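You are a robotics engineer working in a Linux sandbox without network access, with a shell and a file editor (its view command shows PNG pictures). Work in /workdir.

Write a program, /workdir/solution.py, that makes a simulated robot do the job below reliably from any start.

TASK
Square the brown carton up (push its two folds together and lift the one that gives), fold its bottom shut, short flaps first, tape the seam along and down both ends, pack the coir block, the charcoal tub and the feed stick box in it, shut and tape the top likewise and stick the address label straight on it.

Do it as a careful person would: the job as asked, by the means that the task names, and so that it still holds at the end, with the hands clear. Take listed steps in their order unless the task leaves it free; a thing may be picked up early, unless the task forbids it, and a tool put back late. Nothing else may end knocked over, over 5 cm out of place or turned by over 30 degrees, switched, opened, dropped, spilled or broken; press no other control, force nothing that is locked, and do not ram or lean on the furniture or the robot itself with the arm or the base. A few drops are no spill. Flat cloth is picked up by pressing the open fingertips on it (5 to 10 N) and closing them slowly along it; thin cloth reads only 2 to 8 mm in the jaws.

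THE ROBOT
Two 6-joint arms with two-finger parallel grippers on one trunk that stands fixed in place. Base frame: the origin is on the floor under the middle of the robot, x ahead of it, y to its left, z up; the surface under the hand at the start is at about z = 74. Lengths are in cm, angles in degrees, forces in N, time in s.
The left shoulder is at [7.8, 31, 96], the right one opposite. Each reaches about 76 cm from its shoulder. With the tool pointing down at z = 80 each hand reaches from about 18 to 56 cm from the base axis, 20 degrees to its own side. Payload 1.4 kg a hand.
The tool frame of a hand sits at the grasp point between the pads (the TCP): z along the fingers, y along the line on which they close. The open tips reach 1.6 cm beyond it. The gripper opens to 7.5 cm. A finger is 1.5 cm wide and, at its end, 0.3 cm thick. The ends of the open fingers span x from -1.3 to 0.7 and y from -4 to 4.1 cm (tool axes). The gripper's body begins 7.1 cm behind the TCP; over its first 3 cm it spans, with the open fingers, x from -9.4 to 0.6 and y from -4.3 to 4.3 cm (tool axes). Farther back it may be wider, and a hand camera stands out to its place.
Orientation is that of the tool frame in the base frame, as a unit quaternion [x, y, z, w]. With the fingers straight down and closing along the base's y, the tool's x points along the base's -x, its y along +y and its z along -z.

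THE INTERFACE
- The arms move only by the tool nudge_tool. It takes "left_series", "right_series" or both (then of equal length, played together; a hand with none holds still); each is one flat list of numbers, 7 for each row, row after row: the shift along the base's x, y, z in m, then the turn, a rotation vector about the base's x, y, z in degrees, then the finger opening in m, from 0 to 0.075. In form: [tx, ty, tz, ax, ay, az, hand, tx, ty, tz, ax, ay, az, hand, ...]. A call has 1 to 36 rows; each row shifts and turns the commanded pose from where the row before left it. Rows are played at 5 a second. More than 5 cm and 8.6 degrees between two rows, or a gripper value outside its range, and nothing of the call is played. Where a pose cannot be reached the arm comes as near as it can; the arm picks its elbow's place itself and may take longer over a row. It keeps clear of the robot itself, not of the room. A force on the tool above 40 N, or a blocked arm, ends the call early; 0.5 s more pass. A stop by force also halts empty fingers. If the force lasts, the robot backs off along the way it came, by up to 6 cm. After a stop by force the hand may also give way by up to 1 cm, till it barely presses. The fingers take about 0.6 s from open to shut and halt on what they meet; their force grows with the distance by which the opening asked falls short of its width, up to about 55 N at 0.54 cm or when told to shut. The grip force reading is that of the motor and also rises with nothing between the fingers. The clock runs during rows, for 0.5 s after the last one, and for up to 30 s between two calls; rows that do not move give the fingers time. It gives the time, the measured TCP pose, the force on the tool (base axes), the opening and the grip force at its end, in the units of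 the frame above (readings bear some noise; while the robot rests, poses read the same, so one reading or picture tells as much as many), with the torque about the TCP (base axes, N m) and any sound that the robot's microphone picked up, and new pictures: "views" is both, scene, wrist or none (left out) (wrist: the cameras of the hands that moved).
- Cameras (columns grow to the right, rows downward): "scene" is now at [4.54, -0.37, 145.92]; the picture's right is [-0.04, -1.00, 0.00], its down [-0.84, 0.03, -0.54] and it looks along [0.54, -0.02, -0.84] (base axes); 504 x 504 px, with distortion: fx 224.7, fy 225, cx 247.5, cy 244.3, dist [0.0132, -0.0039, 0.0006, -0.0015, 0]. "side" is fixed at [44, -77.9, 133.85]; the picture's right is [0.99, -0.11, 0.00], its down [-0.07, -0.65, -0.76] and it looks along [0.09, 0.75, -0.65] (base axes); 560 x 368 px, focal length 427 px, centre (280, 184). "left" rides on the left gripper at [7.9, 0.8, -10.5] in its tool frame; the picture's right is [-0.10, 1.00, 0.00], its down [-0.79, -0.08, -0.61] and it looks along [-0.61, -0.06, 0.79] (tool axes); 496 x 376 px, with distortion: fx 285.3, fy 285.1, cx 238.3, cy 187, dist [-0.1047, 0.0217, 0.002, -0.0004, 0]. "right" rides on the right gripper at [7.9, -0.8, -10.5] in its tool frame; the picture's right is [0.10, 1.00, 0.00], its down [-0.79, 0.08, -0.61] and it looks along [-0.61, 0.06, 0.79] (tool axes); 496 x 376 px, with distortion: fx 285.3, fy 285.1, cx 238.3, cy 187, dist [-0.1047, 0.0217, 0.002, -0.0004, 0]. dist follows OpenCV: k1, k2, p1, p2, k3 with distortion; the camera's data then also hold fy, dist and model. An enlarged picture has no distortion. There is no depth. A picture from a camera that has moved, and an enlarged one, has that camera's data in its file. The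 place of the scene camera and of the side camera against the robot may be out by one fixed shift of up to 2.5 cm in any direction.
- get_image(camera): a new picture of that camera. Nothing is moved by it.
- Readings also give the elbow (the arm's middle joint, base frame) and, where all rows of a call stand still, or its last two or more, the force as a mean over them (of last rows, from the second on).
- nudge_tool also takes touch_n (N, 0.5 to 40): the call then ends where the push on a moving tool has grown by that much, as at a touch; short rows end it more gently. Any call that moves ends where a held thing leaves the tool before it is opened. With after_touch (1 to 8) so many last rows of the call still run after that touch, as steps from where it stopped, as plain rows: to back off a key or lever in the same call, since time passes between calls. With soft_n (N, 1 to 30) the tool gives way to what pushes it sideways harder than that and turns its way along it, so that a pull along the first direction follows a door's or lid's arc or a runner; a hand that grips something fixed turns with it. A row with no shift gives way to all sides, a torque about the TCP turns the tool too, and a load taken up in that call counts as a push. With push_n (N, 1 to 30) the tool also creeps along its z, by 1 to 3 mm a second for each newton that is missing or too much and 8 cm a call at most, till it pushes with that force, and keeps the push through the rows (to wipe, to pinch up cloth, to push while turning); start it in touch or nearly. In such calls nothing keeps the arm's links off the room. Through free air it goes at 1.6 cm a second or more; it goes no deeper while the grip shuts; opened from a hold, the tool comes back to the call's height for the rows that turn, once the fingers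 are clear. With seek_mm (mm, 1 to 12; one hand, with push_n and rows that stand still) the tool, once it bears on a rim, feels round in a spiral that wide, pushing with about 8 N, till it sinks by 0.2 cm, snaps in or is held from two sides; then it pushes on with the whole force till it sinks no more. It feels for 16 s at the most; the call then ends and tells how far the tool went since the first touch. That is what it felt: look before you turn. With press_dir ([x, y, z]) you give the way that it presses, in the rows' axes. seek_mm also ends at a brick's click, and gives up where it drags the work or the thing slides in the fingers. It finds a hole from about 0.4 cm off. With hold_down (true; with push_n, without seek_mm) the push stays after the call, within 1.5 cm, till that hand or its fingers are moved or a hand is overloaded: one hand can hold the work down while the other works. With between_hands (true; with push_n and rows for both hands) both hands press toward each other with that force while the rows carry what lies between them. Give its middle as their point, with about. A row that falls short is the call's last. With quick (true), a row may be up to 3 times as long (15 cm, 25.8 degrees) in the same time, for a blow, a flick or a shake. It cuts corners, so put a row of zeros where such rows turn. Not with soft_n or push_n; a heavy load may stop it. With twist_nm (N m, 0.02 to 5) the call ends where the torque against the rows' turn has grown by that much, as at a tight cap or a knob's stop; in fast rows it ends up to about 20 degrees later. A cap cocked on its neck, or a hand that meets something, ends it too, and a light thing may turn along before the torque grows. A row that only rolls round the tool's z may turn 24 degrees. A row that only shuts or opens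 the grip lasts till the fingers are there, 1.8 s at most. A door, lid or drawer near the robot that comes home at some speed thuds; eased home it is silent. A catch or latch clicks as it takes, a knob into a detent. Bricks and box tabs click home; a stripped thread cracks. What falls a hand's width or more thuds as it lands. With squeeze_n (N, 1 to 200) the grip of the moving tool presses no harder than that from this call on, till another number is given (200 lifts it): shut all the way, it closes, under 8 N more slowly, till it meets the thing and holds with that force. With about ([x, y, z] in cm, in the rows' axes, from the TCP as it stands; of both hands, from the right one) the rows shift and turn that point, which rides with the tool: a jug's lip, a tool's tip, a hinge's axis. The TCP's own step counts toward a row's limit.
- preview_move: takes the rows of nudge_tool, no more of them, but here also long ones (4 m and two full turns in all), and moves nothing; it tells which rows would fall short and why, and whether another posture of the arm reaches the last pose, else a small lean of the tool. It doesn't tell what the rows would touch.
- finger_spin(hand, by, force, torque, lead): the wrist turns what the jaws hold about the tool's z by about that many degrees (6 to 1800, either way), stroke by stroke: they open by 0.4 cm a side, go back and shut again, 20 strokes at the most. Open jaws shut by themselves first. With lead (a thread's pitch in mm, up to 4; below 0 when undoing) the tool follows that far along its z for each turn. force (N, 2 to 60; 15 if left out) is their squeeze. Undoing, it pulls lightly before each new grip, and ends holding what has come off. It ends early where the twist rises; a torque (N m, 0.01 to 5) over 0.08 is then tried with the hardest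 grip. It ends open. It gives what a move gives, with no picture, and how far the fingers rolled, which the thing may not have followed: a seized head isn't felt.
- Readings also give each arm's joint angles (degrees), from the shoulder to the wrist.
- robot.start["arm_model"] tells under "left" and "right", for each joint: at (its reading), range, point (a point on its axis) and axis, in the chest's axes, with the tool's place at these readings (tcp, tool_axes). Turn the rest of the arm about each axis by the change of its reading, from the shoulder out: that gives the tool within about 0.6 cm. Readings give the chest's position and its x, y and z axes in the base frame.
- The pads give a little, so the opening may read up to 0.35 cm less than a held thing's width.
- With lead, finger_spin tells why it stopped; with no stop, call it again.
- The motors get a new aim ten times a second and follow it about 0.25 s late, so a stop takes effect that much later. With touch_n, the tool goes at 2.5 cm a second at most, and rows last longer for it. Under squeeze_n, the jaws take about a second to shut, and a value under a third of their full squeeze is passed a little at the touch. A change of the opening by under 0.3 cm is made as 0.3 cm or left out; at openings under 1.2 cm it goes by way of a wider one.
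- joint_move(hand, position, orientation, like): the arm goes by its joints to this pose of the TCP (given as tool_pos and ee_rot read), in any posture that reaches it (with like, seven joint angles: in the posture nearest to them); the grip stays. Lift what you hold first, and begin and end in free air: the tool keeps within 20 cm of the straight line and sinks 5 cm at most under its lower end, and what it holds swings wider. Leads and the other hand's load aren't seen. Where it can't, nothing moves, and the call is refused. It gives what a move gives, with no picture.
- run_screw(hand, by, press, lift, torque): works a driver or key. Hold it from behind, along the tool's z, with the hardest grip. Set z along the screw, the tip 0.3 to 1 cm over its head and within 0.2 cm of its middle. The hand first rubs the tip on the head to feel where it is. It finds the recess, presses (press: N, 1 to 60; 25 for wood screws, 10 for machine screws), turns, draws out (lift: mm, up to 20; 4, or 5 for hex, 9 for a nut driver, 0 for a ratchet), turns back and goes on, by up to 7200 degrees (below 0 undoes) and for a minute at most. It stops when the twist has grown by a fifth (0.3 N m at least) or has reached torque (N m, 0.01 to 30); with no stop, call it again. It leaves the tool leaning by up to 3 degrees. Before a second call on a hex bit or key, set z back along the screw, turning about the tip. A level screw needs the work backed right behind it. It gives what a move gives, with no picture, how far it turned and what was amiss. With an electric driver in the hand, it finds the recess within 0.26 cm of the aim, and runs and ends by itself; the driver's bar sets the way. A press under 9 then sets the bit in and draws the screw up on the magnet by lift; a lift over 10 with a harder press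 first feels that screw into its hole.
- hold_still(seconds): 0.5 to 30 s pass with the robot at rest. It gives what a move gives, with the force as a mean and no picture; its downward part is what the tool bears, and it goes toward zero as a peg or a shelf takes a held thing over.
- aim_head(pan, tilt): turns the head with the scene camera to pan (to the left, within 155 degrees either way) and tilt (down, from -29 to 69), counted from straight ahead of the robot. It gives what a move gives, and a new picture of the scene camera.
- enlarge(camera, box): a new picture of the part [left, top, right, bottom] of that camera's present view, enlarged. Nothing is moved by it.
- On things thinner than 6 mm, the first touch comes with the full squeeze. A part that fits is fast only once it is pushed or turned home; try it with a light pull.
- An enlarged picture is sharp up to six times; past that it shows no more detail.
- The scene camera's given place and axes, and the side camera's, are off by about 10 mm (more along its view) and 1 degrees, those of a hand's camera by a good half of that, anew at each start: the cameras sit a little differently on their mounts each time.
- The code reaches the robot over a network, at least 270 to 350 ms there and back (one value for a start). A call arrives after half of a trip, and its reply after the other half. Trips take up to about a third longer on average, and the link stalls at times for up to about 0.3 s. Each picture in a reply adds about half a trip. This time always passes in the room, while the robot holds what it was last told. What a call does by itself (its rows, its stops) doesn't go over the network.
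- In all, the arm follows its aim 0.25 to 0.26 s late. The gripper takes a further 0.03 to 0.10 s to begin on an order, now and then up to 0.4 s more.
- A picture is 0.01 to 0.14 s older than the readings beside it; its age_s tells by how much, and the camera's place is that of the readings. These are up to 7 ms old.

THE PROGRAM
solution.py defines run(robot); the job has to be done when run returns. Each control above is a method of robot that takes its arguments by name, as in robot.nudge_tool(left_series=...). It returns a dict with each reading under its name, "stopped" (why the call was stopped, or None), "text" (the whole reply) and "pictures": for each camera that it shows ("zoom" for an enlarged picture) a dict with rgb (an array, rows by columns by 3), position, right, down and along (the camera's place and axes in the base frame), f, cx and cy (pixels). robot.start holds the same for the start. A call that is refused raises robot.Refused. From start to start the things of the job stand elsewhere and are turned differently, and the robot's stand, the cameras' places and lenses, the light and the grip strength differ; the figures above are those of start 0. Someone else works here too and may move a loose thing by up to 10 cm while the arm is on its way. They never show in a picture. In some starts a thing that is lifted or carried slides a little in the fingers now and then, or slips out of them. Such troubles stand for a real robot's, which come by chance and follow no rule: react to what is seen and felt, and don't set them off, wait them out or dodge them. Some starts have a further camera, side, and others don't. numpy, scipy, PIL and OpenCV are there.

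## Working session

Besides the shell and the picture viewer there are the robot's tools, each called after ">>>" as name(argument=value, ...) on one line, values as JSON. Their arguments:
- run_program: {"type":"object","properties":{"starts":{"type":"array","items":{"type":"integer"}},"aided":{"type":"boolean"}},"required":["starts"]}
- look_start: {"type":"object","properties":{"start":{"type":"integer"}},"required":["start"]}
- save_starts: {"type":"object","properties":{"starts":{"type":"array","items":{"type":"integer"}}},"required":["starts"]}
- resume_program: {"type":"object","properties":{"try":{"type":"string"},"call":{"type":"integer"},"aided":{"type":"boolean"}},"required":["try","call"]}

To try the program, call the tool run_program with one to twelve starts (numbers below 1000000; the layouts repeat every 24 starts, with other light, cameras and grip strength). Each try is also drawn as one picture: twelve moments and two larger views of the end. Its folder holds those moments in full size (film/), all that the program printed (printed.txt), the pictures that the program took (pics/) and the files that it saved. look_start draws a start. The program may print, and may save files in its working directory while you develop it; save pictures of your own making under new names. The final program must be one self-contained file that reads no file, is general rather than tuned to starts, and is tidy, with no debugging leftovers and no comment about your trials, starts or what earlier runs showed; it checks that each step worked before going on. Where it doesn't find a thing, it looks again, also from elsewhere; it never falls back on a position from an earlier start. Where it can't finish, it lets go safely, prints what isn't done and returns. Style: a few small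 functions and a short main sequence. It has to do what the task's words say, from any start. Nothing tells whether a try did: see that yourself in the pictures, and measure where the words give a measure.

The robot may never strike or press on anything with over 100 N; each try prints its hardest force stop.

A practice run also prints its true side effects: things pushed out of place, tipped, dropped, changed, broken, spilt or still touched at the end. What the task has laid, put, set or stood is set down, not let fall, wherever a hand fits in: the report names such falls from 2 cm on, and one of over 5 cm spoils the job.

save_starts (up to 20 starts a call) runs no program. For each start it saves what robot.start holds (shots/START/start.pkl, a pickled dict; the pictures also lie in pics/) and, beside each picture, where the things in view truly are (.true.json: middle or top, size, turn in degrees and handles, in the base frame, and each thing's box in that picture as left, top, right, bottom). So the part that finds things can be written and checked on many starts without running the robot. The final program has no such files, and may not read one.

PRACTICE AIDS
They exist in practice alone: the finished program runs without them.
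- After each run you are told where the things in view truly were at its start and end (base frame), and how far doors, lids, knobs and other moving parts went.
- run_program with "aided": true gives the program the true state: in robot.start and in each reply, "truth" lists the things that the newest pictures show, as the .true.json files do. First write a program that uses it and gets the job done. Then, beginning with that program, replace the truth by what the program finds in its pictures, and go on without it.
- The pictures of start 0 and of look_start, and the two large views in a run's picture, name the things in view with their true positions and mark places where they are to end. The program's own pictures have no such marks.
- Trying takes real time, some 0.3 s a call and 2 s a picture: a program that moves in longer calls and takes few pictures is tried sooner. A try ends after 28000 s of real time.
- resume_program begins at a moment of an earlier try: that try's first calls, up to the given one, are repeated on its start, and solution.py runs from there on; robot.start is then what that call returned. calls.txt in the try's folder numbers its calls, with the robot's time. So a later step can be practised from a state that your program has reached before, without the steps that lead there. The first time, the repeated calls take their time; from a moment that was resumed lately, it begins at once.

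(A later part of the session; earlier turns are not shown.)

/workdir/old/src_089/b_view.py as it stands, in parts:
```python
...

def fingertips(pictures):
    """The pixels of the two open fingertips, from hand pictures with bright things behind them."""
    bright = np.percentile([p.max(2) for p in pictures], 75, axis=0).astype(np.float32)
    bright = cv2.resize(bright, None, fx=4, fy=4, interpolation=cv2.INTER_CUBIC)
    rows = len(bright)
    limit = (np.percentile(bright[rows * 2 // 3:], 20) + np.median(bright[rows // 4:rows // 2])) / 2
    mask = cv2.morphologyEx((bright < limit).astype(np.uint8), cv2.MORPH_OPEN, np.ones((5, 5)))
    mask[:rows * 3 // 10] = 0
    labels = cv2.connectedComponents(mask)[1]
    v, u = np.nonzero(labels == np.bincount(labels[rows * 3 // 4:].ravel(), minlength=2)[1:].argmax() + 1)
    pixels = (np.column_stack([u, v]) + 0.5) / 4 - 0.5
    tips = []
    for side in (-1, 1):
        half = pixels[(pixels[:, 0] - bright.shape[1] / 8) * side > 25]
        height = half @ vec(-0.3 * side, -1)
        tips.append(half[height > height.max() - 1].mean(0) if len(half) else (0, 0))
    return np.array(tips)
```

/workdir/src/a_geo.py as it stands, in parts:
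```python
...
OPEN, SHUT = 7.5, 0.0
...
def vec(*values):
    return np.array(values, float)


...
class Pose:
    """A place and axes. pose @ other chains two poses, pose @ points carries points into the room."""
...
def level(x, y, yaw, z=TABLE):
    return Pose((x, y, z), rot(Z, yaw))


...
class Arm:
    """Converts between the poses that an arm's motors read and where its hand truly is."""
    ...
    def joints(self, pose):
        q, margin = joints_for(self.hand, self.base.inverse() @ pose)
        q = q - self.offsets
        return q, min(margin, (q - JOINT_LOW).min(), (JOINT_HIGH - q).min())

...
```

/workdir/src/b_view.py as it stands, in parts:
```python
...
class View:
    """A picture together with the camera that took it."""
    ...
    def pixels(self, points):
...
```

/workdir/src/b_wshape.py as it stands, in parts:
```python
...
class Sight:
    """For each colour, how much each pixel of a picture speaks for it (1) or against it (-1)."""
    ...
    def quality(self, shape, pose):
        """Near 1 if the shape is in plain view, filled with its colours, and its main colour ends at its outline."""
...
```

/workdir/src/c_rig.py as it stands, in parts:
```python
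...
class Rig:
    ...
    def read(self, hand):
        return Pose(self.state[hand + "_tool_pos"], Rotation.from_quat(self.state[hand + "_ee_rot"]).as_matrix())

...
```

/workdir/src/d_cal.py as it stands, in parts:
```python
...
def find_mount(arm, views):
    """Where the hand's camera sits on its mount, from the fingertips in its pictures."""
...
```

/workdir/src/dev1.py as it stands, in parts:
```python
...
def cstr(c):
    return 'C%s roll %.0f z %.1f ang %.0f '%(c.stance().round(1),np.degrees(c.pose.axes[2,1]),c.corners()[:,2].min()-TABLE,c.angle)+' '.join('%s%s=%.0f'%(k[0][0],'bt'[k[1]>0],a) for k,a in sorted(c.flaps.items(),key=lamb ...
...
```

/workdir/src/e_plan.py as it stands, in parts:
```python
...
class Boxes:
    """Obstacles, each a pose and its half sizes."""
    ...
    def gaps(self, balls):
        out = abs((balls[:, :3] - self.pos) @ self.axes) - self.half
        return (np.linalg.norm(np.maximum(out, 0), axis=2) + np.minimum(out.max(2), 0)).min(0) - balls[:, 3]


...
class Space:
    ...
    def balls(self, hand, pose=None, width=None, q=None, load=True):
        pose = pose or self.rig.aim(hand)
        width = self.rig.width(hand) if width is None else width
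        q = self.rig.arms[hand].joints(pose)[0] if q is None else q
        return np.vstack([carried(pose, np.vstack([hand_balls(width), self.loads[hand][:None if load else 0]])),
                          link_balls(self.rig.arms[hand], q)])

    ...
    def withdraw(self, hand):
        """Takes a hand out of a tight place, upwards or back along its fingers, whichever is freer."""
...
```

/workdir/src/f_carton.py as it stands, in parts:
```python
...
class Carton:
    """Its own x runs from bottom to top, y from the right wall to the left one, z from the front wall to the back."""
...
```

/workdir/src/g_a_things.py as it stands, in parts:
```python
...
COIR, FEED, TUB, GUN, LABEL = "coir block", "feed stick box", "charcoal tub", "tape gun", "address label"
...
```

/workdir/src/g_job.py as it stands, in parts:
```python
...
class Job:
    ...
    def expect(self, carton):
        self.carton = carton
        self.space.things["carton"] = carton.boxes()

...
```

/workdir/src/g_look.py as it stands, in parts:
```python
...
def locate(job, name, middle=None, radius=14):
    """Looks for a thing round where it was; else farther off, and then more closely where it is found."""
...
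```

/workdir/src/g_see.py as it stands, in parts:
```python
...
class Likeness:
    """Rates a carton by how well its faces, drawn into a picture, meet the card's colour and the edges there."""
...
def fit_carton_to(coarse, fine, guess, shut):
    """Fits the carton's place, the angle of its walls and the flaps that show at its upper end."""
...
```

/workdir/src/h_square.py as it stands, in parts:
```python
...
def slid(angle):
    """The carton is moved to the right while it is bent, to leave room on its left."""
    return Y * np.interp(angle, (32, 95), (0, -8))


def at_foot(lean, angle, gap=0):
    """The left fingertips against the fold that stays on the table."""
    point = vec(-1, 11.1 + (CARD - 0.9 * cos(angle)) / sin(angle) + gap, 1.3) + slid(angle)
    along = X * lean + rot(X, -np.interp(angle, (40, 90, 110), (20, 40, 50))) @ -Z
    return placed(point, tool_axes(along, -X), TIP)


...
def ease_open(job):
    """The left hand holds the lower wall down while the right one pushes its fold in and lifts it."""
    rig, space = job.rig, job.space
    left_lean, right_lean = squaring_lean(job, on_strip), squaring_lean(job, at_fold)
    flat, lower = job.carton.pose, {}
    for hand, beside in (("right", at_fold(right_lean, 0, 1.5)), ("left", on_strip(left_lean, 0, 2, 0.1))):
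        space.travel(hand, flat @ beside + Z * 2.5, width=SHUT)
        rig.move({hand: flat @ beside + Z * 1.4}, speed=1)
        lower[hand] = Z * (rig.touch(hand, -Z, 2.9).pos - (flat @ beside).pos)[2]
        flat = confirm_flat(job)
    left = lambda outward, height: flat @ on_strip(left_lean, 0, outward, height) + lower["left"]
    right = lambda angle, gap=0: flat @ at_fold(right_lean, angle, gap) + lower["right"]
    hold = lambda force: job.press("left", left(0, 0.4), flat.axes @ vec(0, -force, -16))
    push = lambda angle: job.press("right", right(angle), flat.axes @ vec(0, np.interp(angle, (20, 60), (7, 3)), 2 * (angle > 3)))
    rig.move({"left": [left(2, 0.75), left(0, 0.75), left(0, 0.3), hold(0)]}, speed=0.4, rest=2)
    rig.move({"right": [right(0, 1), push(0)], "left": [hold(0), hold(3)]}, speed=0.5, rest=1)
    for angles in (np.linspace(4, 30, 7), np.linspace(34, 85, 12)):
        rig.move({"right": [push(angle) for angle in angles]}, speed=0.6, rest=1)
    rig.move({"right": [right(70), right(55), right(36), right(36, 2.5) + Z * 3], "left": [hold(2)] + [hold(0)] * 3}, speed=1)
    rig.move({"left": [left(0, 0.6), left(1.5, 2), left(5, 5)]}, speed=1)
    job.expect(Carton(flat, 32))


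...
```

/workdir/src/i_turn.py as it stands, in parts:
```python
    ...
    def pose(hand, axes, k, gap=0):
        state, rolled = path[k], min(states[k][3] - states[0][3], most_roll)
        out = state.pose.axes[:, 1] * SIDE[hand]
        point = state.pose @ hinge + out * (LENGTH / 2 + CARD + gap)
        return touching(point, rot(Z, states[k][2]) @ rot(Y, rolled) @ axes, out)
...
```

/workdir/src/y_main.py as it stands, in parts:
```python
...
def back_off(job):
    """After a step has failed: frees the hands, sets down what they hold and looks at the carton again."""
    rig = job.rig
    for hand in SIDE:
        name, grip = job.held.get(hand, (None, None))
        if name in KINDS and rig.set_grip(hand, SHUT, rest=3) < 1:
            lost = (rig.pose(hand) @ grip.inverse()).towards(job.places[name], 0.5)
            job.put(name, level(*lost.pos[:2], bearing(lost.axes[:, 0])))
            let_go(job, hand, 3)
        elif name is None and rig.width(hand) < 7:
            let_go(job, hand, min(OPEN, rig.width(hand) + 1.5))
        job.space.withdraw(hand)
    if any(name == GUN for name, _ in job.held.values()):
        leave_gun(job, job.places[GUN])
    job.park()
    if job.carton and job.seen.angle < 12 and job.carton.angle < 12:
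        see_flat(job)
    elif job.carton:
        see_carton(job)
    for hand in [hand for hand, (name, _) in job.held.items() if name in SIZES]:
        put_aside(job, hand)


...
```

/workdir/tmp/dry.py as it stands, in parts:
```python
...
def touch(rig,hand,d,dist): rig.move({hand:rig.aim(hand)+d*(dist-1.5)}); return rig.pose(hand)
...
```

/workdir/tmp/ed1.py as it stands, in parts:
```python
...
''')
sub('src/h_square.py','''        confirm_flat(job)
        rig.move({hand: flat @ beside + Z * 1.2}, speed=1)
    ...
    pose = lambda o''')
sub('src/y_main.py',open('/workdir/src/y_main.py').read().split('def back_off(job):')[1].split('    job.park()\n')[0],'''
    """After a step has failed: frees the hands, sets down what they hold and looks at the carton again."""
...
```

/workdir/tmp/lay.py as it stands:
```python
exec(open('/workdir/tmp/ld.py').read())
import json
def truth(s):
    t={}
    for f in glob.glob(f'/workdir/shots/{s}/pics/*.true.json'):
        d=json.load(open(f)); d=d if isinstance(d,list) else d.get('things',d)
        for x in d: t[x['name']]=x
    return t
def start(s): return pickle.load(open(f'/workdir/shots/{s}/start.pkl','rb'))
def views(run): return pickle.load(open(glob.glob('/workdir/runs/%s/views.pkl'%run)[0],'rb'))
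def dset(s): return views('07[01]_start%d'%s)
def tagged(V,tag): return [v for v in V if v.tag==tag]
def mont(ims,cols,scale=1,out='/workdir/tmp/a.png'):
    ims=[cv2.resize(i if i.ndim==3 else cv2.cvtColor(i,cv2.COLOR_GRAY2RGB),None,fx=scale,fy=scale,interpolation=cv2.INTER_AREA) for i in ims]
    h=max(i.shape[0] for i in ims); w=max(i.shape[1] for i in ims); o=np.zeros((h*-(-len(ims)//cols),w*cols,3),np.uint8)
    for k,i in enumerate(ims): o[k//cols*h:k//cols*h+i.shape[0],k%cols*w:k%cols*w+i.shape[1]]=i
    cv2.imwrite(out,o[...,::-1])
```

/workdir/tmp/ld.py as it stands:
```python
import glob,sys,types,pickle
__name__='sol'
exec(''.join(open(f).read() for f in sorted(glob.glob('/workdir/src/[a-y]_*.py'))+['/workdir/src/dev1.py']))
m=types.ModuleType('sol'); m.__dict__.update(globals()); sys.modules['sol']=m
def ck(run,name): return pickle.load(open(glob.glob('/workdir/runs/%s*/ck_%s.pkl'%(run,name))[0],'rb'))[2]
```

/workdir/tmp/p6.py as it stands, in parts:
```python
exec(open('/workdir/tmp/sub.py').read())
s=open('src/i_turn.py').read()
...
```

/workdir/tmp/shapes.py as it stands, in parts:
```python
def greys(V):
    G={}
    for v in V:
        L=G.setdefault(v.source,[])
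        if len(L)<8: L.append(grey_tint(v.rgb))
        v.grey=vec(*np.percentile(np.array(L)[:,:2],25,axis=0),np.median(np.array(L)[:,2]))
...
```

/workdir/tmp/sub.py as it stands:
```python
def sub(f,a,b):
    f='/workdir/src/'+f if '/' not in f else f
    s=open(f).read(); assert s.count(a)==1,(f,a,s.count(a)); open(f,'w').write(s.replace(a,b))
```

View /workdir/tmp/a.png

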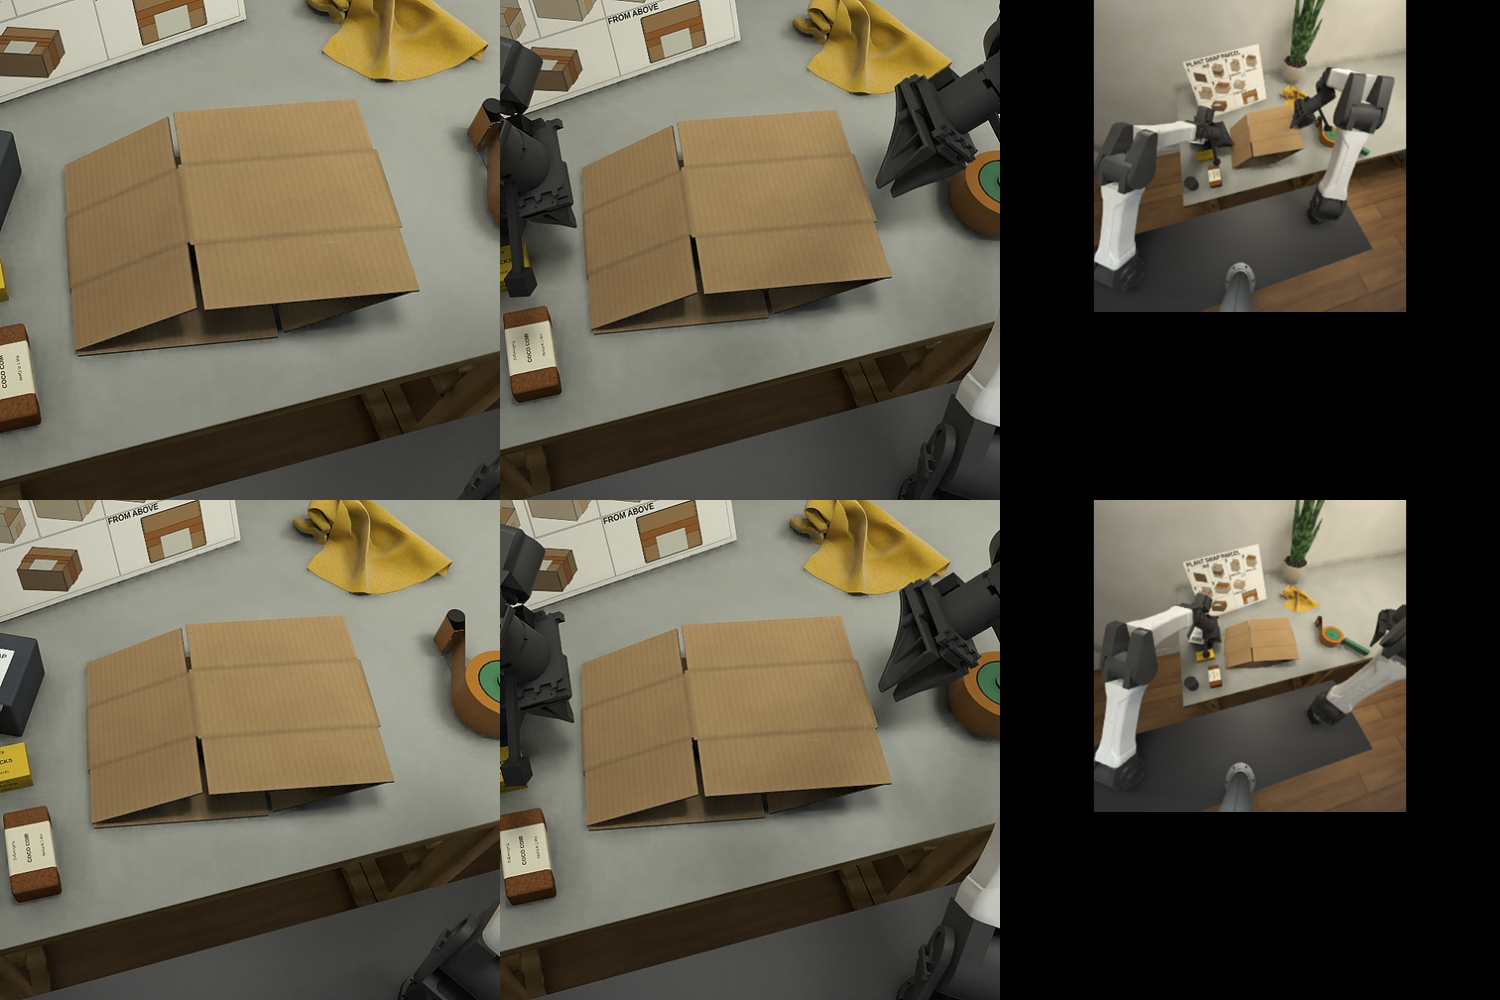

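```bash
cd /workdir && cat src/g_see.py src/f_carton.py src/g_a_things.py
```

```text
# ---------------------------------------------------------------- seeing the opened carton

class Likeness:
    """Rates a carton by how well its faces, drawn into a picture, meet the card's colour and the edges there."""

    def __init__(self, sight, table_from, shrink):
        self.view, self.shrink, eye = sight.view, shrink, sight.view.camera.pos
        small = lambda image: cv2.resize(np.float32(image), None, fx=1 / shrink, fy=1 / shrink, interpolation=cv2.INTER_AREA)
        self.seen, self.per_cm = small(sight.seen) > 0.99, self.view.focal[0] / shrink / 70
        grid = np.moveaxis(np.indices(self.seen.shape)[::-1], 0, -1)
        self.rays = np.float32(self.view.rays((grid + 0.5) * shrink - 0.5))
        on_table = eye[0] + self.rays[..., 0] * (TABLE - eye[2]) / self.rays[..., 2] > table_from
        card = -small(np.max([sight.evidence[colour] for colour in ("plain", "yellow", "green")], 0))
        self.card = np.where(on_table & (small(sight.evidence["dark"]) < 0), card, card.clip(None, 0))
        bright = tints(self.view.rgb)[..., 2]
        self.lit = ((small(bright) - self.view.grey[2] + 0.42) / 0.2).clip(-1, 1) * (self.card > 0.3)
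        fluting = (small(cv2.GaussianBlur(abs(bright - cv2.GaussianBlur(bright, (0, 0), 1.5)), (0, 0), 1)) - 0.03).clip(0)
        tint = cv2.GaussianBlur(small(tints(self.view.rgb) * (1.5, 1.5, 1)), (0, 0), 0.7)
        steps = [np.linalg.norm(np.roll(tint, 2, axis) - np.roll(tint, -1, axis), axis=2) + 2 * fluting for axis in (0, 1)]
        self.edges = [(step / (np.hypot(*steps) + 0.1) - 0.25) * self.seen / 3 for step in steps]

    def draw(self, carton):
        """The number of the panel that is seen at each pixel."""
        faces, depths = np.zeros(self.seen.shape, np.uint8), np.full(self.seen.shape, 1e3, np.float32)
        boxes, camera = carton.boxes(), self.view.camera
        corners = np.array([pose @ (half * [(1, 1, 0), (1, -1, 0), (-1, -1, 0), (-1, 1, 0)]) for pose, half in boxes])
        pixels, ranges = (self.view.pixels(corners) + 0.5) / self.shrink - 0.5, (camera.inverse() @ corners)[..., 2]
        for number, (pose, _) in enumerate(boxes):
            low, high = (np.clip(end(pixels[number], 0), 0, min(faces.shape) - 1).astype(int) for end in (np.min, np.max))
            window = np.s_[low[1]:high[1] + 2, low[0]:high[0] + 2]
            inside = cv2.fillConvexPoly(0 * faces[window], np.int32((pixels[number] - low) * 16), 1, shift=4) > 0
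            normal = np.float32(pose.axes[:, 2] / ((pose.pos - camera.pos) @ pose.axes[:, 2]))
            depth = 1 / (self.rays[window] @ normal).clip(*np.float32([1 / ranges[number].max(), 1 / ranges[number].min()]))
            inside &= depth < depths[window] - 0.02
            faces[window][inside], depths[window][inside] = number + 1, depth[inside]
        return faces

    def misshaded(self, carton, faces):
        """Where the brightness is not as it should be: outer faces that look upwards are bright, steep and inner ones dark."""
        shades = [np.interp(pose.axes[2, 2], (0.05, 0.25, 0.72, 0.95), (-1, 0, 0, 1))
                  if (self.view.camera.pos - pose.pos) @ pose.axes[:, 2] > 0 else -1 for pose, _ in carton.boxes()]
        return (-np.float32([0] + shades)[faces] * self.lit).clip(0)

    def score(self, carton):
        faces = self.draw(carton)
        edges = sum(self.edges[axis][np.roll(faces, 2, axis) != np.roll(faces, -1, axis)].sum() for axis in (0, 1))
        filled = (self.card + 0.4 * abs(self.lit))[faces > 0].sum() - 0.8 * self.misshaded(carton, faces).sum()
        return filled / self.per_cm ** 2 + 2 * edges / self.per_cm

    def quality(self, carton):
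        """Near 1 if card, rightly shaded, fills the carton's outline and ends there."""
        faces, band = self.draw(carton), np.ones((2 * int(self.per_cm) + 1,) * 2, np.uint8)
        inside = np.uint8(binary_fill_holes(faces))
        share = lambda part, wrong: (wrong[part > 0] > 0.3).sum() / (20 + (part * self.seen).sum())
        return (1 - share(inside - cv2.erode(inside, band), -self.card) - share(cv2.dilate(inside, band) - inside, self.card)
                - share(inside, self.misshaded(carton, faces)))


def climb(rate, carton, step, least_step, flaps=()):
    """Tries small changes of the carton's place, its walls' angle and these flaps, and keeps what rates better."""
    random, best = np.random.default_rng(0), rate(carton)
    while step > least_step:
        change = step * random.normal(size=4 + len(flaps)) * (random.random(4 + len(flaps)) < 2 / (4 + len(flaps)))
        if change.any():
            trial = carton.changed(angle=np.clip(carton.angle + 5 * change[3], 2, 120),
                                   flaps={flap: carton.flaps[flap] + 10 * turn for flap, turn in zip(flaps, change[4:])})
            trial = trial.moved(*carton.stance() + change[:4] * (1, 1, 5, 0))
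            score = rate(trial)
            carton, best, step = (trial, score, step) if score > best else (carton, best, step * 0.985)
    return carton


def fit_carton_to(coarse, fine, guess, shut):
    """Fits the carton's place, the angle of its walls and the flaps that show at its upper end."""
    end = {90: BOTTOM, 270: TOP}.get(90 * round(guess.stance()[3] / 90))
    walls = () if end in (None, *shut) else LONG + SHORT * all(guess.flaps[wall, end] < 20 for wall in LONG)
    flaps = [(wall, end) for wall in walls]
    doubt = lambda carton: sum(min(2.5, abs(carton.flaps[flap] - guess.flaps[flap]) / 8) for flap in flaps)
    rough, exact = (lambda carton, likeness=likeness: likeness.score(carton) - doubt(carton) for likeness in (coarse, fine))
    carton = climb(rough, guess, 2, 0.2)
    for flap in flaps * 2:
        carton = max((carton.changed(flaps={flap: angle}) for angle in np.arange(-12, 103, 3.0)), key=exact)
        carton = climb(exact, carton, 0.25, 0.15)
    return climb(exact, carton, 0.4, 0.04, flaps)


def carton_likenesses(job, radius):
    view = job.rig.zoom(around_point(job.carton.middle(), radius))
    balls = np.vstack([job.space.balls(hand, job.rig.pose(hand)) for hand in SIDE])
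    sight = Sight(view, covered(view, balls, [box for name in (COIR, GUN) for box in job.space.things.get(name, [])]))
    return Likeness(sight, job.edge, 3), Likeness(sight, job.edge, 1.5)


def other_guesses(job, coarse):
    """The likeliest states of a carton that is not as expected: moved, toppled, or not changed as it was meant to be."""
    states = [(job.carton, 0), (job.seen, 0)]
    if job.carton.stance()[3] < 45:
        states += [(job.carton.changed(angle=angle), 0) for angle in (2, 20, 40, 62, 86)]
    else:
        states += [(job.carton, -90), (job.carton, 90)]
    for state, toppled in states:
        x, y, yaw, tip = state.stance()
        places = product(x + np.arange(-16, 17, 4), y + np.arange(-16, 17, 4), yaw + vec(-15, 0, 15))
        guess = max((state.moved(*place, 90 * round(tip / 90) + toppled) for place in places), key=coarse.score)
        guess = climb(coarse.score, guess, 2, 0.4)
        yield coarse.score(guess) - abs(toppled) / 6, guess


def carton_nearby(job):
    """The expected carton, or the same one elsewhere if the picture clearly says so; the hands may hide much of it."""
    coarse = carton_likenesses(job, 24)[0]
    carton = climb(coarse.score, job.carton, 3, 0.3)
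    moved = abs(carton.corners() - job.carton.corners()).max() > 1.5
    return carton if moved and coarse.score(carton) > coarse.score(job.carton) + 25 else job.carton


def confirm_carton(job):
    if carton_nearby(job) is not job.carton:
        raise Failed("the carton was not under the hands")


def see_carton(job, shut=None):
    """Parks the hands and finds how the carton stands; they stay where they are if they hold one end shut."""
    if shut is None:
        job.expect(carton_nearby(job))
        job.park()
    coarse, fine = carton_likenesses(job, 21)
    carton = fit_carton_to(coarse, fine, job.carton, job.taped | {shut})
    if fine.quality(carton) < 0.75 and shut is None:
        job.expect(max(other_guesses(job, carton_likenesses(job, 36)[0]), key=lambda guess: guess[0])[1])
        coarse, fine = carton_likenesses(job, 21)
        carton = fit_carton_to(coarse, fine, job.carton, job.taped)
    if fine.quality(carton) < 0.55:
        raise Failed("the carton is not to be made out")
    job.seen = carton
    job.expect(carton)

# ---------------------------------------------------------------- the carton

LENGTH, WIDTH, HEIGHT, CARD = 22.0, 15.0, 10.2, 0.3
LONG, SHORT = ("front", "back"), ("left", "right")
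BOTTOM, TOP = -1, 1
CUBE = np.array([(x, y, z) for x in (-1, 1) for y in (-1, 1) for z in (-1, 1)])


class Carton:
    """Its own x runs from bottom to top, y from the right wall to the left one, z from the front wall to the back."""

    def __init__(self, pose, angle=2.0, flaps=None):
        self.pose, self.angle = pose, angle
        self.flaps = dict(flaps or {(wall, end): 0.0 for wall in LONG + SHORT for end in (BOTTOM, TOP)})

    def changed(self, pose=None, angle=None, flaps=()):
        return Carton(pose or self.pose, self.angle if angle is None else angle, {**self.flaps, **dict(flaps)})

    def wall(self, name):
        """The middle of a wall's inner face, with x to the top and z outwards."""
        slant = WIDTH / 2 * vec(0, -cos(self.angle), sin(self.angle))
        across = vec(0, sin(self.angle), cos(self.angle))
        middle, out = {"front": (0 * Z, -Z), "back": (2 * slant, Z), "left": (slant + Y * LENGTH / 2, across),
                       "right": (slant - Y * LENGTH / 2, -across)}[name]
        return self.pose @ Pose(middle + Z * CARD, np.column_stack([X, cross(out, X), out]))

    def flap(self, name, end, angle=None):
        """The middle of a flap's crease, with x along the flap to its free edge and z outwards."""
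        angle = self.flaps[name, end] if angle is None else angle
        crease = HEIGHT / 2 - (0.4 if name in SHORT else 0)
        return self.wall(name) @ placed(vec(end * crease, 0, CARD / 2), rot(Z, 90 - 90 * end) @ rot(Y, angle), Z * CARD / 2)

    def panels(self):
        panels = {}
        for name, span, depth in [(name, LENGTH, 7.6) for name in LONG] + [(name, WIDTH, 7.6) for name in SHORT]:
            height = HEIGHT / 2 - (0.4 if name in SHORT else 0)
            panels[name] = self.wall(name) @ Pose(Z * CARD / 2), vec(height, (span + CARD) / 2, CARD / 2)
            for end in (BOTTOM, TOP):
                panels[name, end] = (self.flap(name, end) @ Pose((depth / 2, 0, CARD / 2)),
                                     vec(depth / 2, span / 2 - 0.35, CARD / 2))
        return panels

    def boxes(self, without=()):
        return [box for name, box in self.panels().items() if name not in without]

    def balls(self):
        grid = np.array(list(product(np.linspace(-1, 1, 3), np.linspace(-1, 1, 7), [0])))
        return np.vstack([carried(pose, np.column_stack([grid * half, grid[:, 2] + 0.3])) for pose, half in self.boxes()])

    def corners(self):
        return np.vstack([pose @ (CUBE * half) for pose, half in self.boxes()])

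    def middle(self):
        return (self.wall("front").pos + self.wall("back").pos) / 2

    def moved(self, x, y, yaw, tip, lift=0.0):
        """The carton with its middle over (x, y), tipped away from the robot by `tip` degrees and resting on the table."""
        turned = self.changed(Pose(axes=rot(Z, yaw) @ rot(Y, tip)))
        shift = vec(x, y, TABLE + lift) - vec(*turned.middle()[:2], turned.corners()[:, 2].min())
        return turned.changed(turned.pose + shift)

    def stance(self):
        """Where its middle is, how it is turned and how far it is tipped."""
        yaw = bearing(self.pose.axes[:, 1]) - 90
        up = rot(Z, -yaw) @ self.pose.axes[:, 2]
        return vec(*self.middle()[:2], yaw, wrap(np.degrees(np.arctan2(up[0], up[2])) - 135) + 135)


# ---------------------------------------------------------------- the other things

COIR, FEED, TUB, GUN, LABEL = "coir block", "feed stick box", "charcoal tub", "tape gun", "address label"
SIZES = {COIR: vec(10, 5.2, 3.6), FEED: vec(8.5, 4.8, 3), TUB: vec(5.2, 5.2, 5.6)}
ROLL, ROLLER = vec(3.75, 0.95, 2.9), vec(14.2, -5.1, 3)
LABEL_HALF = vec(5.7, 3.8, 0)

# How a thing looks, how it may be turned, the height of its frame, the boxes that it takes up, and its upper edges.
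Kind = namedtuple("Kind", "shape yaws z boxes rim")


def rim_of(*parts):
    """The edges round the upper faces of boxes and drums."""
    loops = [cv2.convexHull(np.float32(part[:, :2]))[:, 0] @ np.eye(2, 3) + Z * part[:, 2].max() for part in parts]
    return Edges([(a, b, cross(b - a, Z)) for loop in loops for a, b in zip(loop, np.roll(loop, -1, 0))])


def good_kind(name, shape, yaws=range(0, 180, 30)):
    return Kind(shape, yaws, TABLE, [(Pose(Z * SIZES[name][2] / 2), SIZES[name] / 2)],
                rim_of(np.vstack([points for points, _ in shape])))


GUN_SHAPE = [(drum_points(*ROLL[:2], 5.4, 0.4, 5.4), "rust"), (drum_points(*ROLL[:2], 3.8, 5.4, 5.6), "green"),
             (box_points((-15.3, -2.8, 1.4), (-2.2, -0.6, 4.6)), "green")]
KINDS = {
    COIR: good_kind(COIR, [(box_points((low, -2.6, 0), (high, 2.6, 3.6)), colour)
                           for low, high, colour in ((-5, -2.7, "rust"), (2.7, 5, "rust"), (-2.7, 2.7, "plain"))]),
    FEED: good_kind(FEED, [(box_points((-4.25, -2.4, 0), (4.25, 2.4, 3)), "yellow")]),
    TUB: good_kind(TUB, [(drum_points(0, 0, 2.6, 0, 5.6), "dark")], [0]),
    GUN: Kind(GUN_SHAPE, range(-30, 121, 30), TABLE,
              [(Pose(ROLL, rot(Z, angle)), vec(5, 2.1, 2.9)) for angle in (0, 45, 90, 135)]
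              + [(Pose((-8.75, -1.7, 3)), vec(6.55, 1.1, 1.6)), (Pose((13.5, -4.3, 2.9)), vec(2, 2, 2.9))],
              rim_of(*(points for points, _ in GUN_SHAPE))),
    LABEL: Kind([(box_points((-3.3, -6, -7.5), (8.5, 6, 0)), "dark"), (box_points(-LABEL_HALF, LABEL_HALF), "plain")],
                range(-45, 46, 30), TABLE + 7.5,
                [(Pose((2.6, 0, -3.75)), vec(5.9, 6, 3.75)), (Pose((-4.5, 0, -0.15)), vec(1.2, 3.8, 0.25))],
                rim_of(box_points(-LABEL_HALF, LABEL_HALF)))}
FLAT = Kind([(box_points((-12.7, -26, 0), (12.7, 11, 0.8)), "card")], range(-60, 61, 20), TABLE, [], FLAT_EDGES)
```

```bash
cd /workdir && sed -n 1,135p src/e_plan.py; cat runs/090_start82/log.txt | sed -n '16,40p' | cut -c1-200
```

```text
# ---------------------------------------------------------------- keeping clear of things

FINGER = np.array([(x, y, z, r) for xs, y, z, r in (
    ((0.45, -0.15), 0.1, 1.38, 0.22), ((0.35, -0.9), 0.15, 0.5, 0.33), ((0.3, -0.9, -2.1), 0.25, -0.6, 0.4),
    ((0.15, -1.6, -3.3), 0.45, -2, 0.55), ((-0.1, -2.6, -5), 0.8, -3.5, 0.8),
    ((-0.4, -3, -5.5, -8.2), 1.2, -5.2, 1.15)) for x in xs])
PALM = np.array([(x, y, -7.25, 1.15) for x in (-0.2, -3.1, -6, -8.9) for y in (-2.9, 0, 2.9)]
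                + [(-4.4, 0, -10.5, 3.1), (-4.4, 0, -13.5, 3.1), (1, 0, -11, 1.6), (4.5, 0, -11.5, 1.6),
                   (8.2, -1.3, -11.8, 2), (8.2, 1.3, -11.8, 2)])
LINK_RADII = vec(3.3, 3.3, 3.3, 4.1, 4.1, 4.3, 4, 4, 4, 4, 5, 4, 4, 4)
STAND = [(Pose((-3, 0, 70)), vec(17, 45, 19.3)), (Pose((0, 0, 120)), vec(5, 5, 32))]


def carried(pose, balls):
    return np.column_stack([pose @ balls[:, :3], balls[:, 3]])


def hand_balls(width):
    finger = FINGER + (0, width / 2, 0, 0)
    return np.vstack([finger, finger * (1, -1, 1, 1), PALM])


def link_balls(arm, q):
    shoulder, elbow, joint, centre, _ = arm_links(arm.hand, q + arm.offsets)
    motor = unit(cross(centre - joint, heading(q[0] + 90)))
    points = [centre + 6 * motor, centre + 3.5 * motor, (centre + joint) / 2 + 4.5 * motor, centre, (centre + joint) / 2,
              *np.linspace(joint, elbow, 6), *np.linspace(elbow, shoulder, 6)[1:4]]
    return np.column_stack([arm.base @ points, LINK_RADII])


def ball_gap(these, those):
    apart = np.linalg.norm(these[:, None, :3] - those[None, :, :3], axis=2)
    return (apart - these[:, 3:] - those[:, 3]).min()


class Boxes:
    """Obstacles, each a pose and its half sizes."""

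    def __init__(self, boxes):
        self.pos = np.array([pose.pos for pose, _ in boxes])[:, None]
        self.axes = np.array([pose.axes for pose, _ in boxes])
        self.half = np.array([half for _, half in boxes])[:, None]

    def gaps(self, balls):
        out = abs((balls[:, :3] - self.pos) @ self.axes) - self.half
        return (np.linalg.norm(np.maximum(out, 0), axis=2) + np.minimum(out.max(2), 0)).min(0) - balls[:, 3]


def tool_turns(max_tilt=90, step=15, about=-Z):
    """Tool axes that point within max_tilt of a direction, with the camera on every side."""
    frame = tool_axes(about, X if abs(about[0]) < 0.9 else Z)
    return [frame @ rot(heading(side), tilt) @ rot(Z, roll)
            for tilt in np.arange(0, max_tilt + 1, step)
            for side in np.linspace(0, 360, max(1, round(360 * sin(tilt) / step)), endpoint=False)
            for roll in np.arange(0, 360, 1.5 * step)]


def stopovers(first, last):
    """Joint angles to try on the way from one posture to another: none, then the arm raised, then any nearby."""
    inside = lambda q: np.clip(q, JOINT_LOW + 10, JOINT_HIGH - 10)
    yield first
    for lift in (10, 20, 30, 42):
        for q in (first, last):
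            yield inside(q + vec(0, -1, 0, 1, 0, 0) * min(lift, q[1] + 15))
    random = np.random.default_rng(0)
    for attempt in range(500):
        spread = vec(12, 12, 12, 18, 18, 18) * min(0.4 + attempt / 50, 2.5)
        yield inside(first + (last - first) * random.uniform(-0.1, 1.1) + spread * random.normal(size=6) - (0, 12, 0, -8, 0, 0))


class Space:
    """Knows what stands in the room, rates hand poses by the room they leave and finds ways between them."""

    def __init__(self, rig):
        self.rig, self.stand = rig, Boxes(STAND)
        self.things = {"table": [(Pose((90, 0, TABLE - 20)), vec(80, 120, 20))]}
        self.loads = {hand: np.zeros((0, 4)) for hand in SIDE}

    def boxes(self, without=(), more=()):
        return Boxes([box for name, boxes in self.things.items() if name not in without for box in boxes] + list(more))

    def balls(self, hand, pose=None, width=None, q=None, load=True):
        pose = pose or self.rig.aim(hand)
        width = self.rig.width(hand) if width is None else width
        q = self.rig.arms[hand].joints(pose)[0] if q is None else q
        return np.vstack([carried(pose, np.vstack([hand_balls(width), self.loads[hand][:None if load else 0]])),
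                          link_balls(self.rig.arms[hand], q)])

    def other(self, hand):
        return self.balls("left" if hand == "right" else "right")

    def room(self, hand, pose, boxes, width=None, other=None, touch=None):
        """The least of the pose's margins, in cm; touch = (point, radius) marks the part that is meant to touch."""
        q, margin = self.rig.arms[hand].joints(pose)
        if margin < 0:
            return margin / 5
        balls = self.balls(hand, pose, width, q)
        gaps = boxes.gaps(balls)
        if touch is not None:
            gaps += 3 * np.clip(1.5 - np.linalg.norm(balls[:, :3] - touch[0], axis=1) / touch[1], 0, 1)
        apart = 9 if other is None else ball_gap(balls, other) - 1.5
        return min(margin / 5, gaps.min(), self.stand.gaps(balls[:-2]).min() - 1.5, apart)

    @staticmethod
    def best(options, rooms, what, cost=lambda option: 0, enough=2.0, least=0.2):
        """The option with the most room for its cost; rooms(option) yields its margins one by one."""
        chosen, top = None, -np.inf
        for option in sorted(options, key=cost):
            price, room = cost(option), enough
            if enough - price <= top:
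                break
            for margin in rooms(option):
                room = min(room, margin)
                if room < least or room - price <= top:
                    break
            else:
                chosen, top = option, room - price
        if chosen is None:
            raise NoWay("found no way to " + what)
        return chosen

    def way(self, hand, goal, width=None):
        """A free way by the joints from where the hand is to the goal."""
        arm, start, boxes, other = self.rig.arms[hand], self.rig.aim(hand), self.boxes(), self.other(hand)
        room = lambda pose: self.room(hand, pose, boxes, width, other)
        ends = [(pose, room(pose)) for pose in (start, goal)]

        def leg(a, b):
            poses = [arm.pose_at(q) for q in np.linspace(a, b, int(abs(b - a).max() / 4) + 2)[1:]]
            needed = lambda pose: min(1.8, *(at - 0.15 + 0.12 * norm(pose.pos - end.pos) for end, at in ends))
            return poses if all(room(pose) >= needed(pose) for pose in poses[::-1]) else None

        first, last = arm.joints(start)[0], arm.joints(goal)[0]
        trees = [[(first, [])], [(last, [])]]
-- 1 lay the tape gun ready done, call 63, t 199, real 364
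   > open the carton P(47.0,-16.6,74.0;-6) room 1.4 3s
   > slide the carton (array([ 0.2, -0.1, -1. ]), array([-0.6, -0.8, -0. ])) room 2.0 0s
   > slide the carton (array([ 0.,  0., -1.]), array([ 0.3, -1. ,  0. ])) room 2.4 0s
    again P(38.2,-12.6,74.0;-7) P(38.2,-12.5,74.0;-8)
   > open the carton P(45.9,-16.6,74.0;-8) room 1.4 0s
   > square the carton 36 0.15 room 1.4 0s
   > square the carton 0 room 2.6 0s
    again P(45.9,-16.6,74.0;-8) P(45.9,-16.5,74.0;-10)
    again P(45.9,-16.6,74.0;-8) P(45.9,-16.5,74.0;-10)
    saw C[ 45.  -22.8  -9.7   0. ] roll 0 z -0.0 ang 32  q0.97  err [-0.   0.4 -0.4 -0.1] ang +1 
   > square the carton 0.3 room 1.6 0s
   > square the carton 0 room 1.6 0s
    saw C[ 45.1 -22.4  -9.2   0. ] roll 0 z -0.0 ang 85  q0.97  err [ 0.   0.4 -0.  -0. ] ang -1 
-- 2 square the carton up done, call 109, t 366, real 653
```

```bash
cd /workdir && cat > tmp/m4.py <<'E'
exec(open('/workdir/tmp/lay.py').read())
job=ck('090_start82',2); job.rig.robot=None
print({k:v for k,v in job.places.items()})
def load(f):
    j=json.load(open(f+'.json')); j['rgb']=cv2.imread(f+'.png')[...,::-1].copy(); return j
j=load('/workdir/runs/089_start82/pics/126_zoom'); print({k:v for k,v in j.items() if k!='rgb'})
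v=View(j); v.nominal=v.camera; v.source='scene'; g=job.rig.greys['scene']; v.grey=vec(*np.percentile(g,25,axis=0)[:2],np.median(g,0)[2]); job.rig.locate(v)
sight=Sight(v,np.zeros(v.rgb.shape[:2],bool)); co,fi=Likeness(sight,job.edge,3),Likeness(sight,job.edge,1.5)
c=fit_carton_to(co,fi,Carton(level(45.9,-16.6,-8),32),set()); print(cstr(c),fi.quality(c))
job.expect(c); flat=c.pose@Pose(-slid(c.angle))
for lean in (0.3,0,0.6):
  for a in (32,50,60,70,80,90,100,108):
    p=flat@at_foot(lean,a); b=job.space.balls('left',p,SHUT)
    print(lean,a,{n[:5]:(round(float(Boxes(x).gaps(b).min()),1),int(Boxes(x).gaps(b).argmin())) for n,x in job.space.things.items() if n in(LABEL,'table','carton',FEED)}, job.rig.arms['left'].joints(p)[0].round())
E
python tmp/m4.py
```

```text
{'coir block': P(33.9,3.3,74.0;-3), 'feed stick box': P(46.1,6.2,74.0;90), 'charcoal tub': P(32.5,13.7,74.0;7), 'tape gun': P(37.3,-62.8,74.0;34), 'address label': P(55.8,6.6,81.5;-26)}
{'position': [4.1, -2.32, 145.79], 'right': [-0.2574, -0.9663, 0.0], 'down': [-0.8196, 0.2183, -0.5297], 'along': [0.5119, -0.1364, -0.8482], 'f': 738.1, 'cx': 158.0, 'cy': 265.0, 'age_s': 0.032}
C[ 45.  -22.8  -9.3   0. ] roll 0 z 0.0 ang 31  0.9734748953005453
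0.3 32 {'table': (1.2, 0), 'carto': (0.0, 17), 'feed ': (4.7, 36), 'addre': (2.4, 42)} [-36.  56.  72.  26.  11. -34.]
0.3 50 {'table': (1.2, 0), 'carto': (-0.1, 19), 'feed ': (5.0, 36), 'addre': (2.6, 45)} [-36.  56.  73.  23.  14. -36.]
0.3 60 {'table': (1.2, 0), 'carto': (-0.3, 2), 'feed ': (5.0, 36), 'addre': (2.6, 45)} [-36.  57.  74.  19.  17. -37.]
0.3 70 {'table': (1.2, 0), 'carto': (-0.2, 4), 'feed ': (5.2, 36), 'addre': (2.8, 45)} [-36.  57.  76.  15.  20. -39.]
0.3 80 {'table': (1.2, 0), 'carto': (-0.5, 5), 'feed ': (5.4, 36), 'addre': (3.1, 45)} [-36.  58.  77.  10.  23. -41.]
0.3 90 {'table': (1.2, 0), 'carto': (-0.4, 23), 'feed ': (5.9, 36), 'addre': (3.6, 45)} [-36.  58.  78.   6.  26. -44.]
0.3 100 {'table': (1.1, 0), 'carto': (-0.6, 7), 'feed ': (5.7, 36), 'addre': (3.5, 45)} [-35.  59.  80.  -1.  30. -46.]
0.3 108 {'table': (1.1, 0), 'carto': (-0.6, 7), 'feed ': (5.1, 36), 'addre': (2.9, 55)} [-34.  59.  83.  -6.  33. -48.]
0 32 {'table': (1.3, 0), 'carto': (0.1, 17), 'feed ': (5.1, 36), 'addre': (0.7, 45)} [-33.  85.  14.  71.  19. -27.]
0 50 {'table': (1.3, 0), 'carto': (-0.0, 19), 'feed ': (5.3, 36), 'addre': (1.6, 45)} [-34.  86.  14.  69.  23. -29.]
0 60 {'table': (1.3, 0), 'carto': (-0.4, 3), 'feed ': (5.4, 36), 'addre': (2.1, 45)} [-34.  83.  21.  62.  26. -29.]
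0 70 {'table': (1.2, 0), 'carto': (-0.1, 5), 'feed ': (5.5, 36), 'addre': (2.7, 45)} [-34.  80.  28.  56.  30. -30.]
0 80 {'table': (1.2, 0), 'carto': (-0.4, 21), 'feed ': (5.8, 36), 'addre': (3.4, 45)} [-34.  79.  32.  50.  33. -32.]
0 90 {'table': (1.2, 0), 'carto': (-0.1, 7), 'feed ': (6.2, 36), 'addre': (4.1, 45)} [-34.  78.  36.  45.  37. -33.]
0 100 {'table': (1.2, 0), 'carto': (-0.5, 9), 'feed ': (5.9, 36), 'addre': (3.0, 55)} [-33.  76.  42.  38.  41. -35.]
0 108 {'table': (1.2, 0), 'carto': (-0.5, 8), 'feed ': (5.4, 36), 'addre': (1.8, 55)} [-32.  75.  47.  32.  45. -35.]
0.6 32 {'table': (1.1, 0), 'carto': (-0.0, 17), 'feed ': (4.0, 36), 'addre': (3.2, 42)} [-38.  47.  93.   1.   1. -37.]
0.6 50 {'table': (1.1, 0), 'carto': (-0.3, 19), 'feed ': (4.4, 36), 'addre': (3.7, 45)} [-39.  48.  93.  -2.   4. -40.]
0.6 60 {'table': (1.1, 0), 'carto': (-0.2, 2), 'feed ': (4.6, 36), 'addre': (3.6, 45)} [-39.  49.  94.  -5.   6. -42.]
0.6 70 {'table': (1.1, 0), 'carto': (-0.5, 4), 'feed ': (4.9, 36), 'addre': (3.5, 45)} [-39.  50.  95.  -9.   9. -44.]
0.6 80 {'table': (1.1, 0), 'carto': (-0.5, 5), 'feed ': (5.3, 36), 'addre': (3.6, 45)} [-39.  51.  95. -13.  11. -47.]
0.6 90 {'table': (1.1, 0), 'carto': (-0.6, 7), 'feed ': (5.8, 39), 'addre': (3.9, 45)} [-39.  52.  96. -17.  14. -50.]
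0.6 100 {'table': (1.1, 0), 'carto': (-0.7, 24), 'feed ': (5.5, 42), 'addre': (3.6, 45)} [-39.  53.  98. -24.  17. -52.]
0.6 108 {'table': (1.1, 0), 'carto': (-0.7, 24), 'feed ': (4.7, 42), 'addre': (3.0, 45)} [-37.  54.  99. -29.  20. -55.]
```

```bash
cd /workdir && cat > tmp/m5.py <<'E'
exec(open('/workdir/tmp/lay.py').read())
s=open('/workdir/old/src_089/b_view.py').read(); exec(s[s.index('def fingertips'):])
V0=[v for v in views('090_start82') if v.source=='left'][0]
P=[cv2.imread(f)[...,::-1].copy() for f in sorted(glob.glob('/workdir/runs/089_start82/pics/0[345]*_left.png'))]
for n in range(1,8):
    tips=fingertips(P[:n]); view=copy.copy(V0)
    def misfit(shift):
        view.camera = view.nominal + shift
        return (view.pixels([(0.6, -3.9, 1.6), (0.6, 3.9, 1.6)]) - tips).ravel()
    fit=least_squares(misfit,np.zeros(3)); 
    W=[copy.copy(V0) for p in P[:n]]
    for w,p in zip(W,P): w.rgb=p
    a=Arm('left'); find_mount(a,W)
    print(n,fit.x.round(2),abs(fit.fun).max().round(1),'new',a.mount.round(2))
E
python tmp/m5.py
```

```text
1 [-5.27  1.73  4.78] 102.1 new [-0.02  0.58  1.04]
2 [-5.27  1.73  4.78] 102.0 new [-0.02  0.58  1.04]
3 [-5.27  1.73  4.77] 102.0 new [-0.01  0.58  1.03]
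4 [-5.27  1.73  4.77] 102.0 new [-0.01  0.58  1.04]
5 [-5.27  1.73  4.77] 102.0 new [-0.01  0.58  1.04]
6 [-5.27  1.73  4.77] 102.0 new [-0.01  0.58  1.03]
7 [-5.27  1.73  4.77] 102.0 new [-0.01  0.58  1.03]
```

```bash
cd /workdir && python - <<'E'
exec(open('tmp/sub.py').read())
sub('src/h_square.py','rig.touch(hand, -Z, 2.9)','rig.touch(hand, -Z, 3.6)')
sub('src/y_main.py','''        job.space.withdraw(hand)
    if any(''','''        with suppress(Failed):  # a move stops where card comes out from between the fingers
            job.space.withdraw(hand)
        job.space.withdraw(hand)
    if any(''')
E
python -c "
import cv2
im=cv2.imread('runs/089_start79/film.png'); print(im.shape)"; ls runs/089_start79/ runs/089_start79/film; ls runs/089_start79/pics | tail
```

```text
(1000, 1280, 3)
runs/089_start79/:
calls.txt
film
film.png
pics
printed.txt
solution.py

runs/089_start79/film:
00_0s.png
01_56s.png
02_93s.png
03_162s.png
04_273s.png
05_456s.png
06_656s.png
07_907s.png
08_1118s.png
09_1385s.png
10_1626s.png
11_1957s.png
637_zoom.json
637_zoom.png
646_zoom.json
646_zoom.png
649_zoom.json
649_zoom.png
650_zoom.json
650_zoom.png
663_zoom.json
663_zoom.png
```

View /workdir/runs/089_start86/film.png

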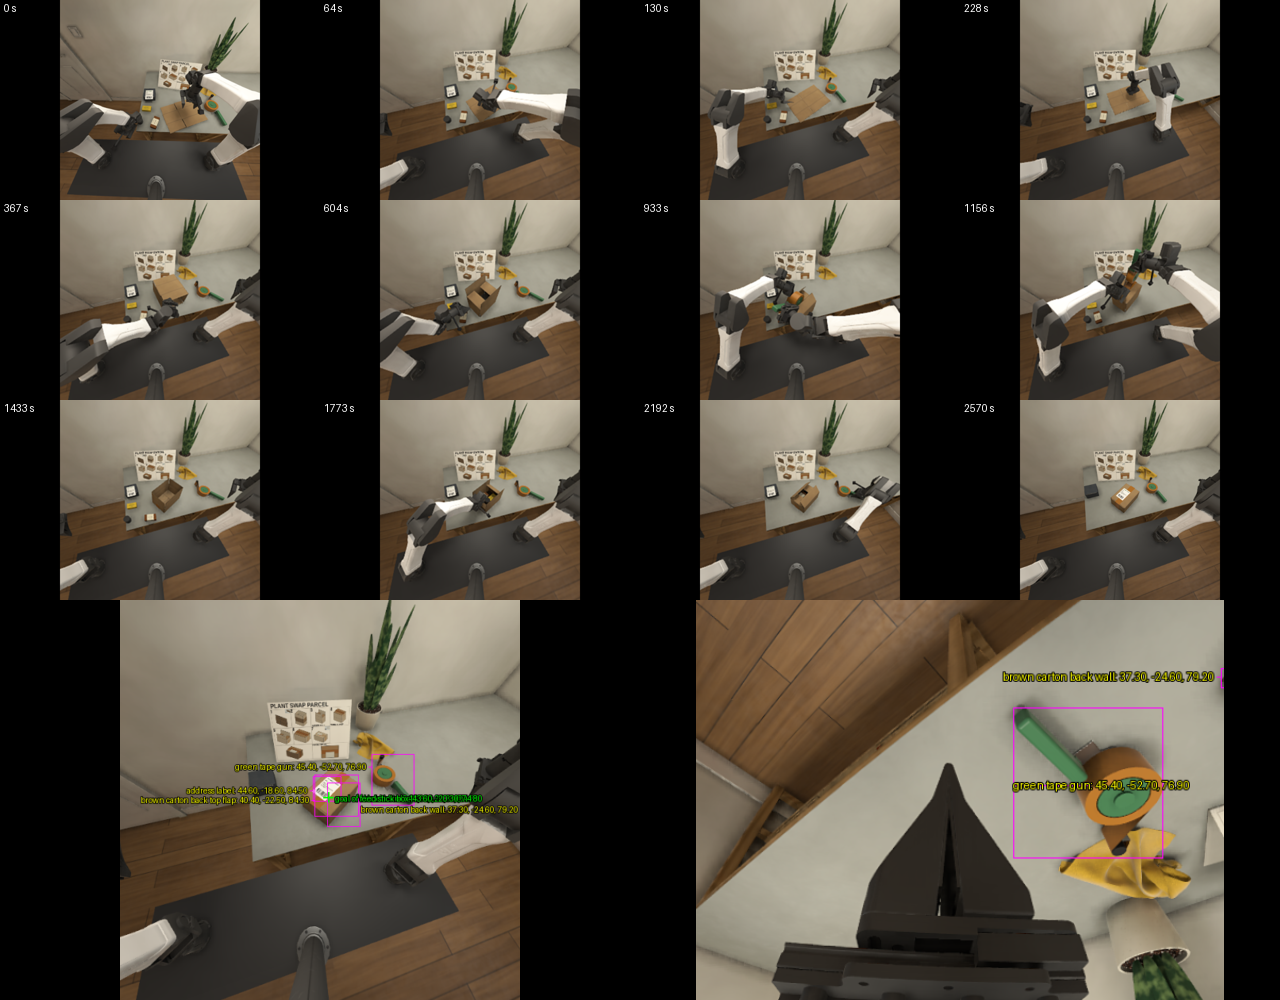

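```bash
cd /workdir && cat > tmp/last.py <<'E'
import sys,glob,cv2,numpy as np,os
ims=[]
for d in sorted(glob.glob('/workdir/runs/%s_start*'%sys.argv[1]),key=lambda d:int(d.split('start')[1])):
    f=sorted(glob.glob(d+'/pics/*_zoom.png'),key=lambda f:int(os.path.basename(f).split('_')[0]))[-1]
    im=cv2.resize(cv2.imread(f),(380,380),interpolation=cv2.INTER_AREA); cv2.putText(im,d.split('start')[1],(5,22),0,0.8,(0,0,255),2); ims.append(im)
while len(ims)%4: ims.append(0*ims[0])
cv2.imwrite('/workdir/tmp/a.png',np.vstack([np.hstack(ims[k:k+4]) for k in range(0,len(ims),4)]))
E
python tmp/last.py 089
```

```text
(no output)
```

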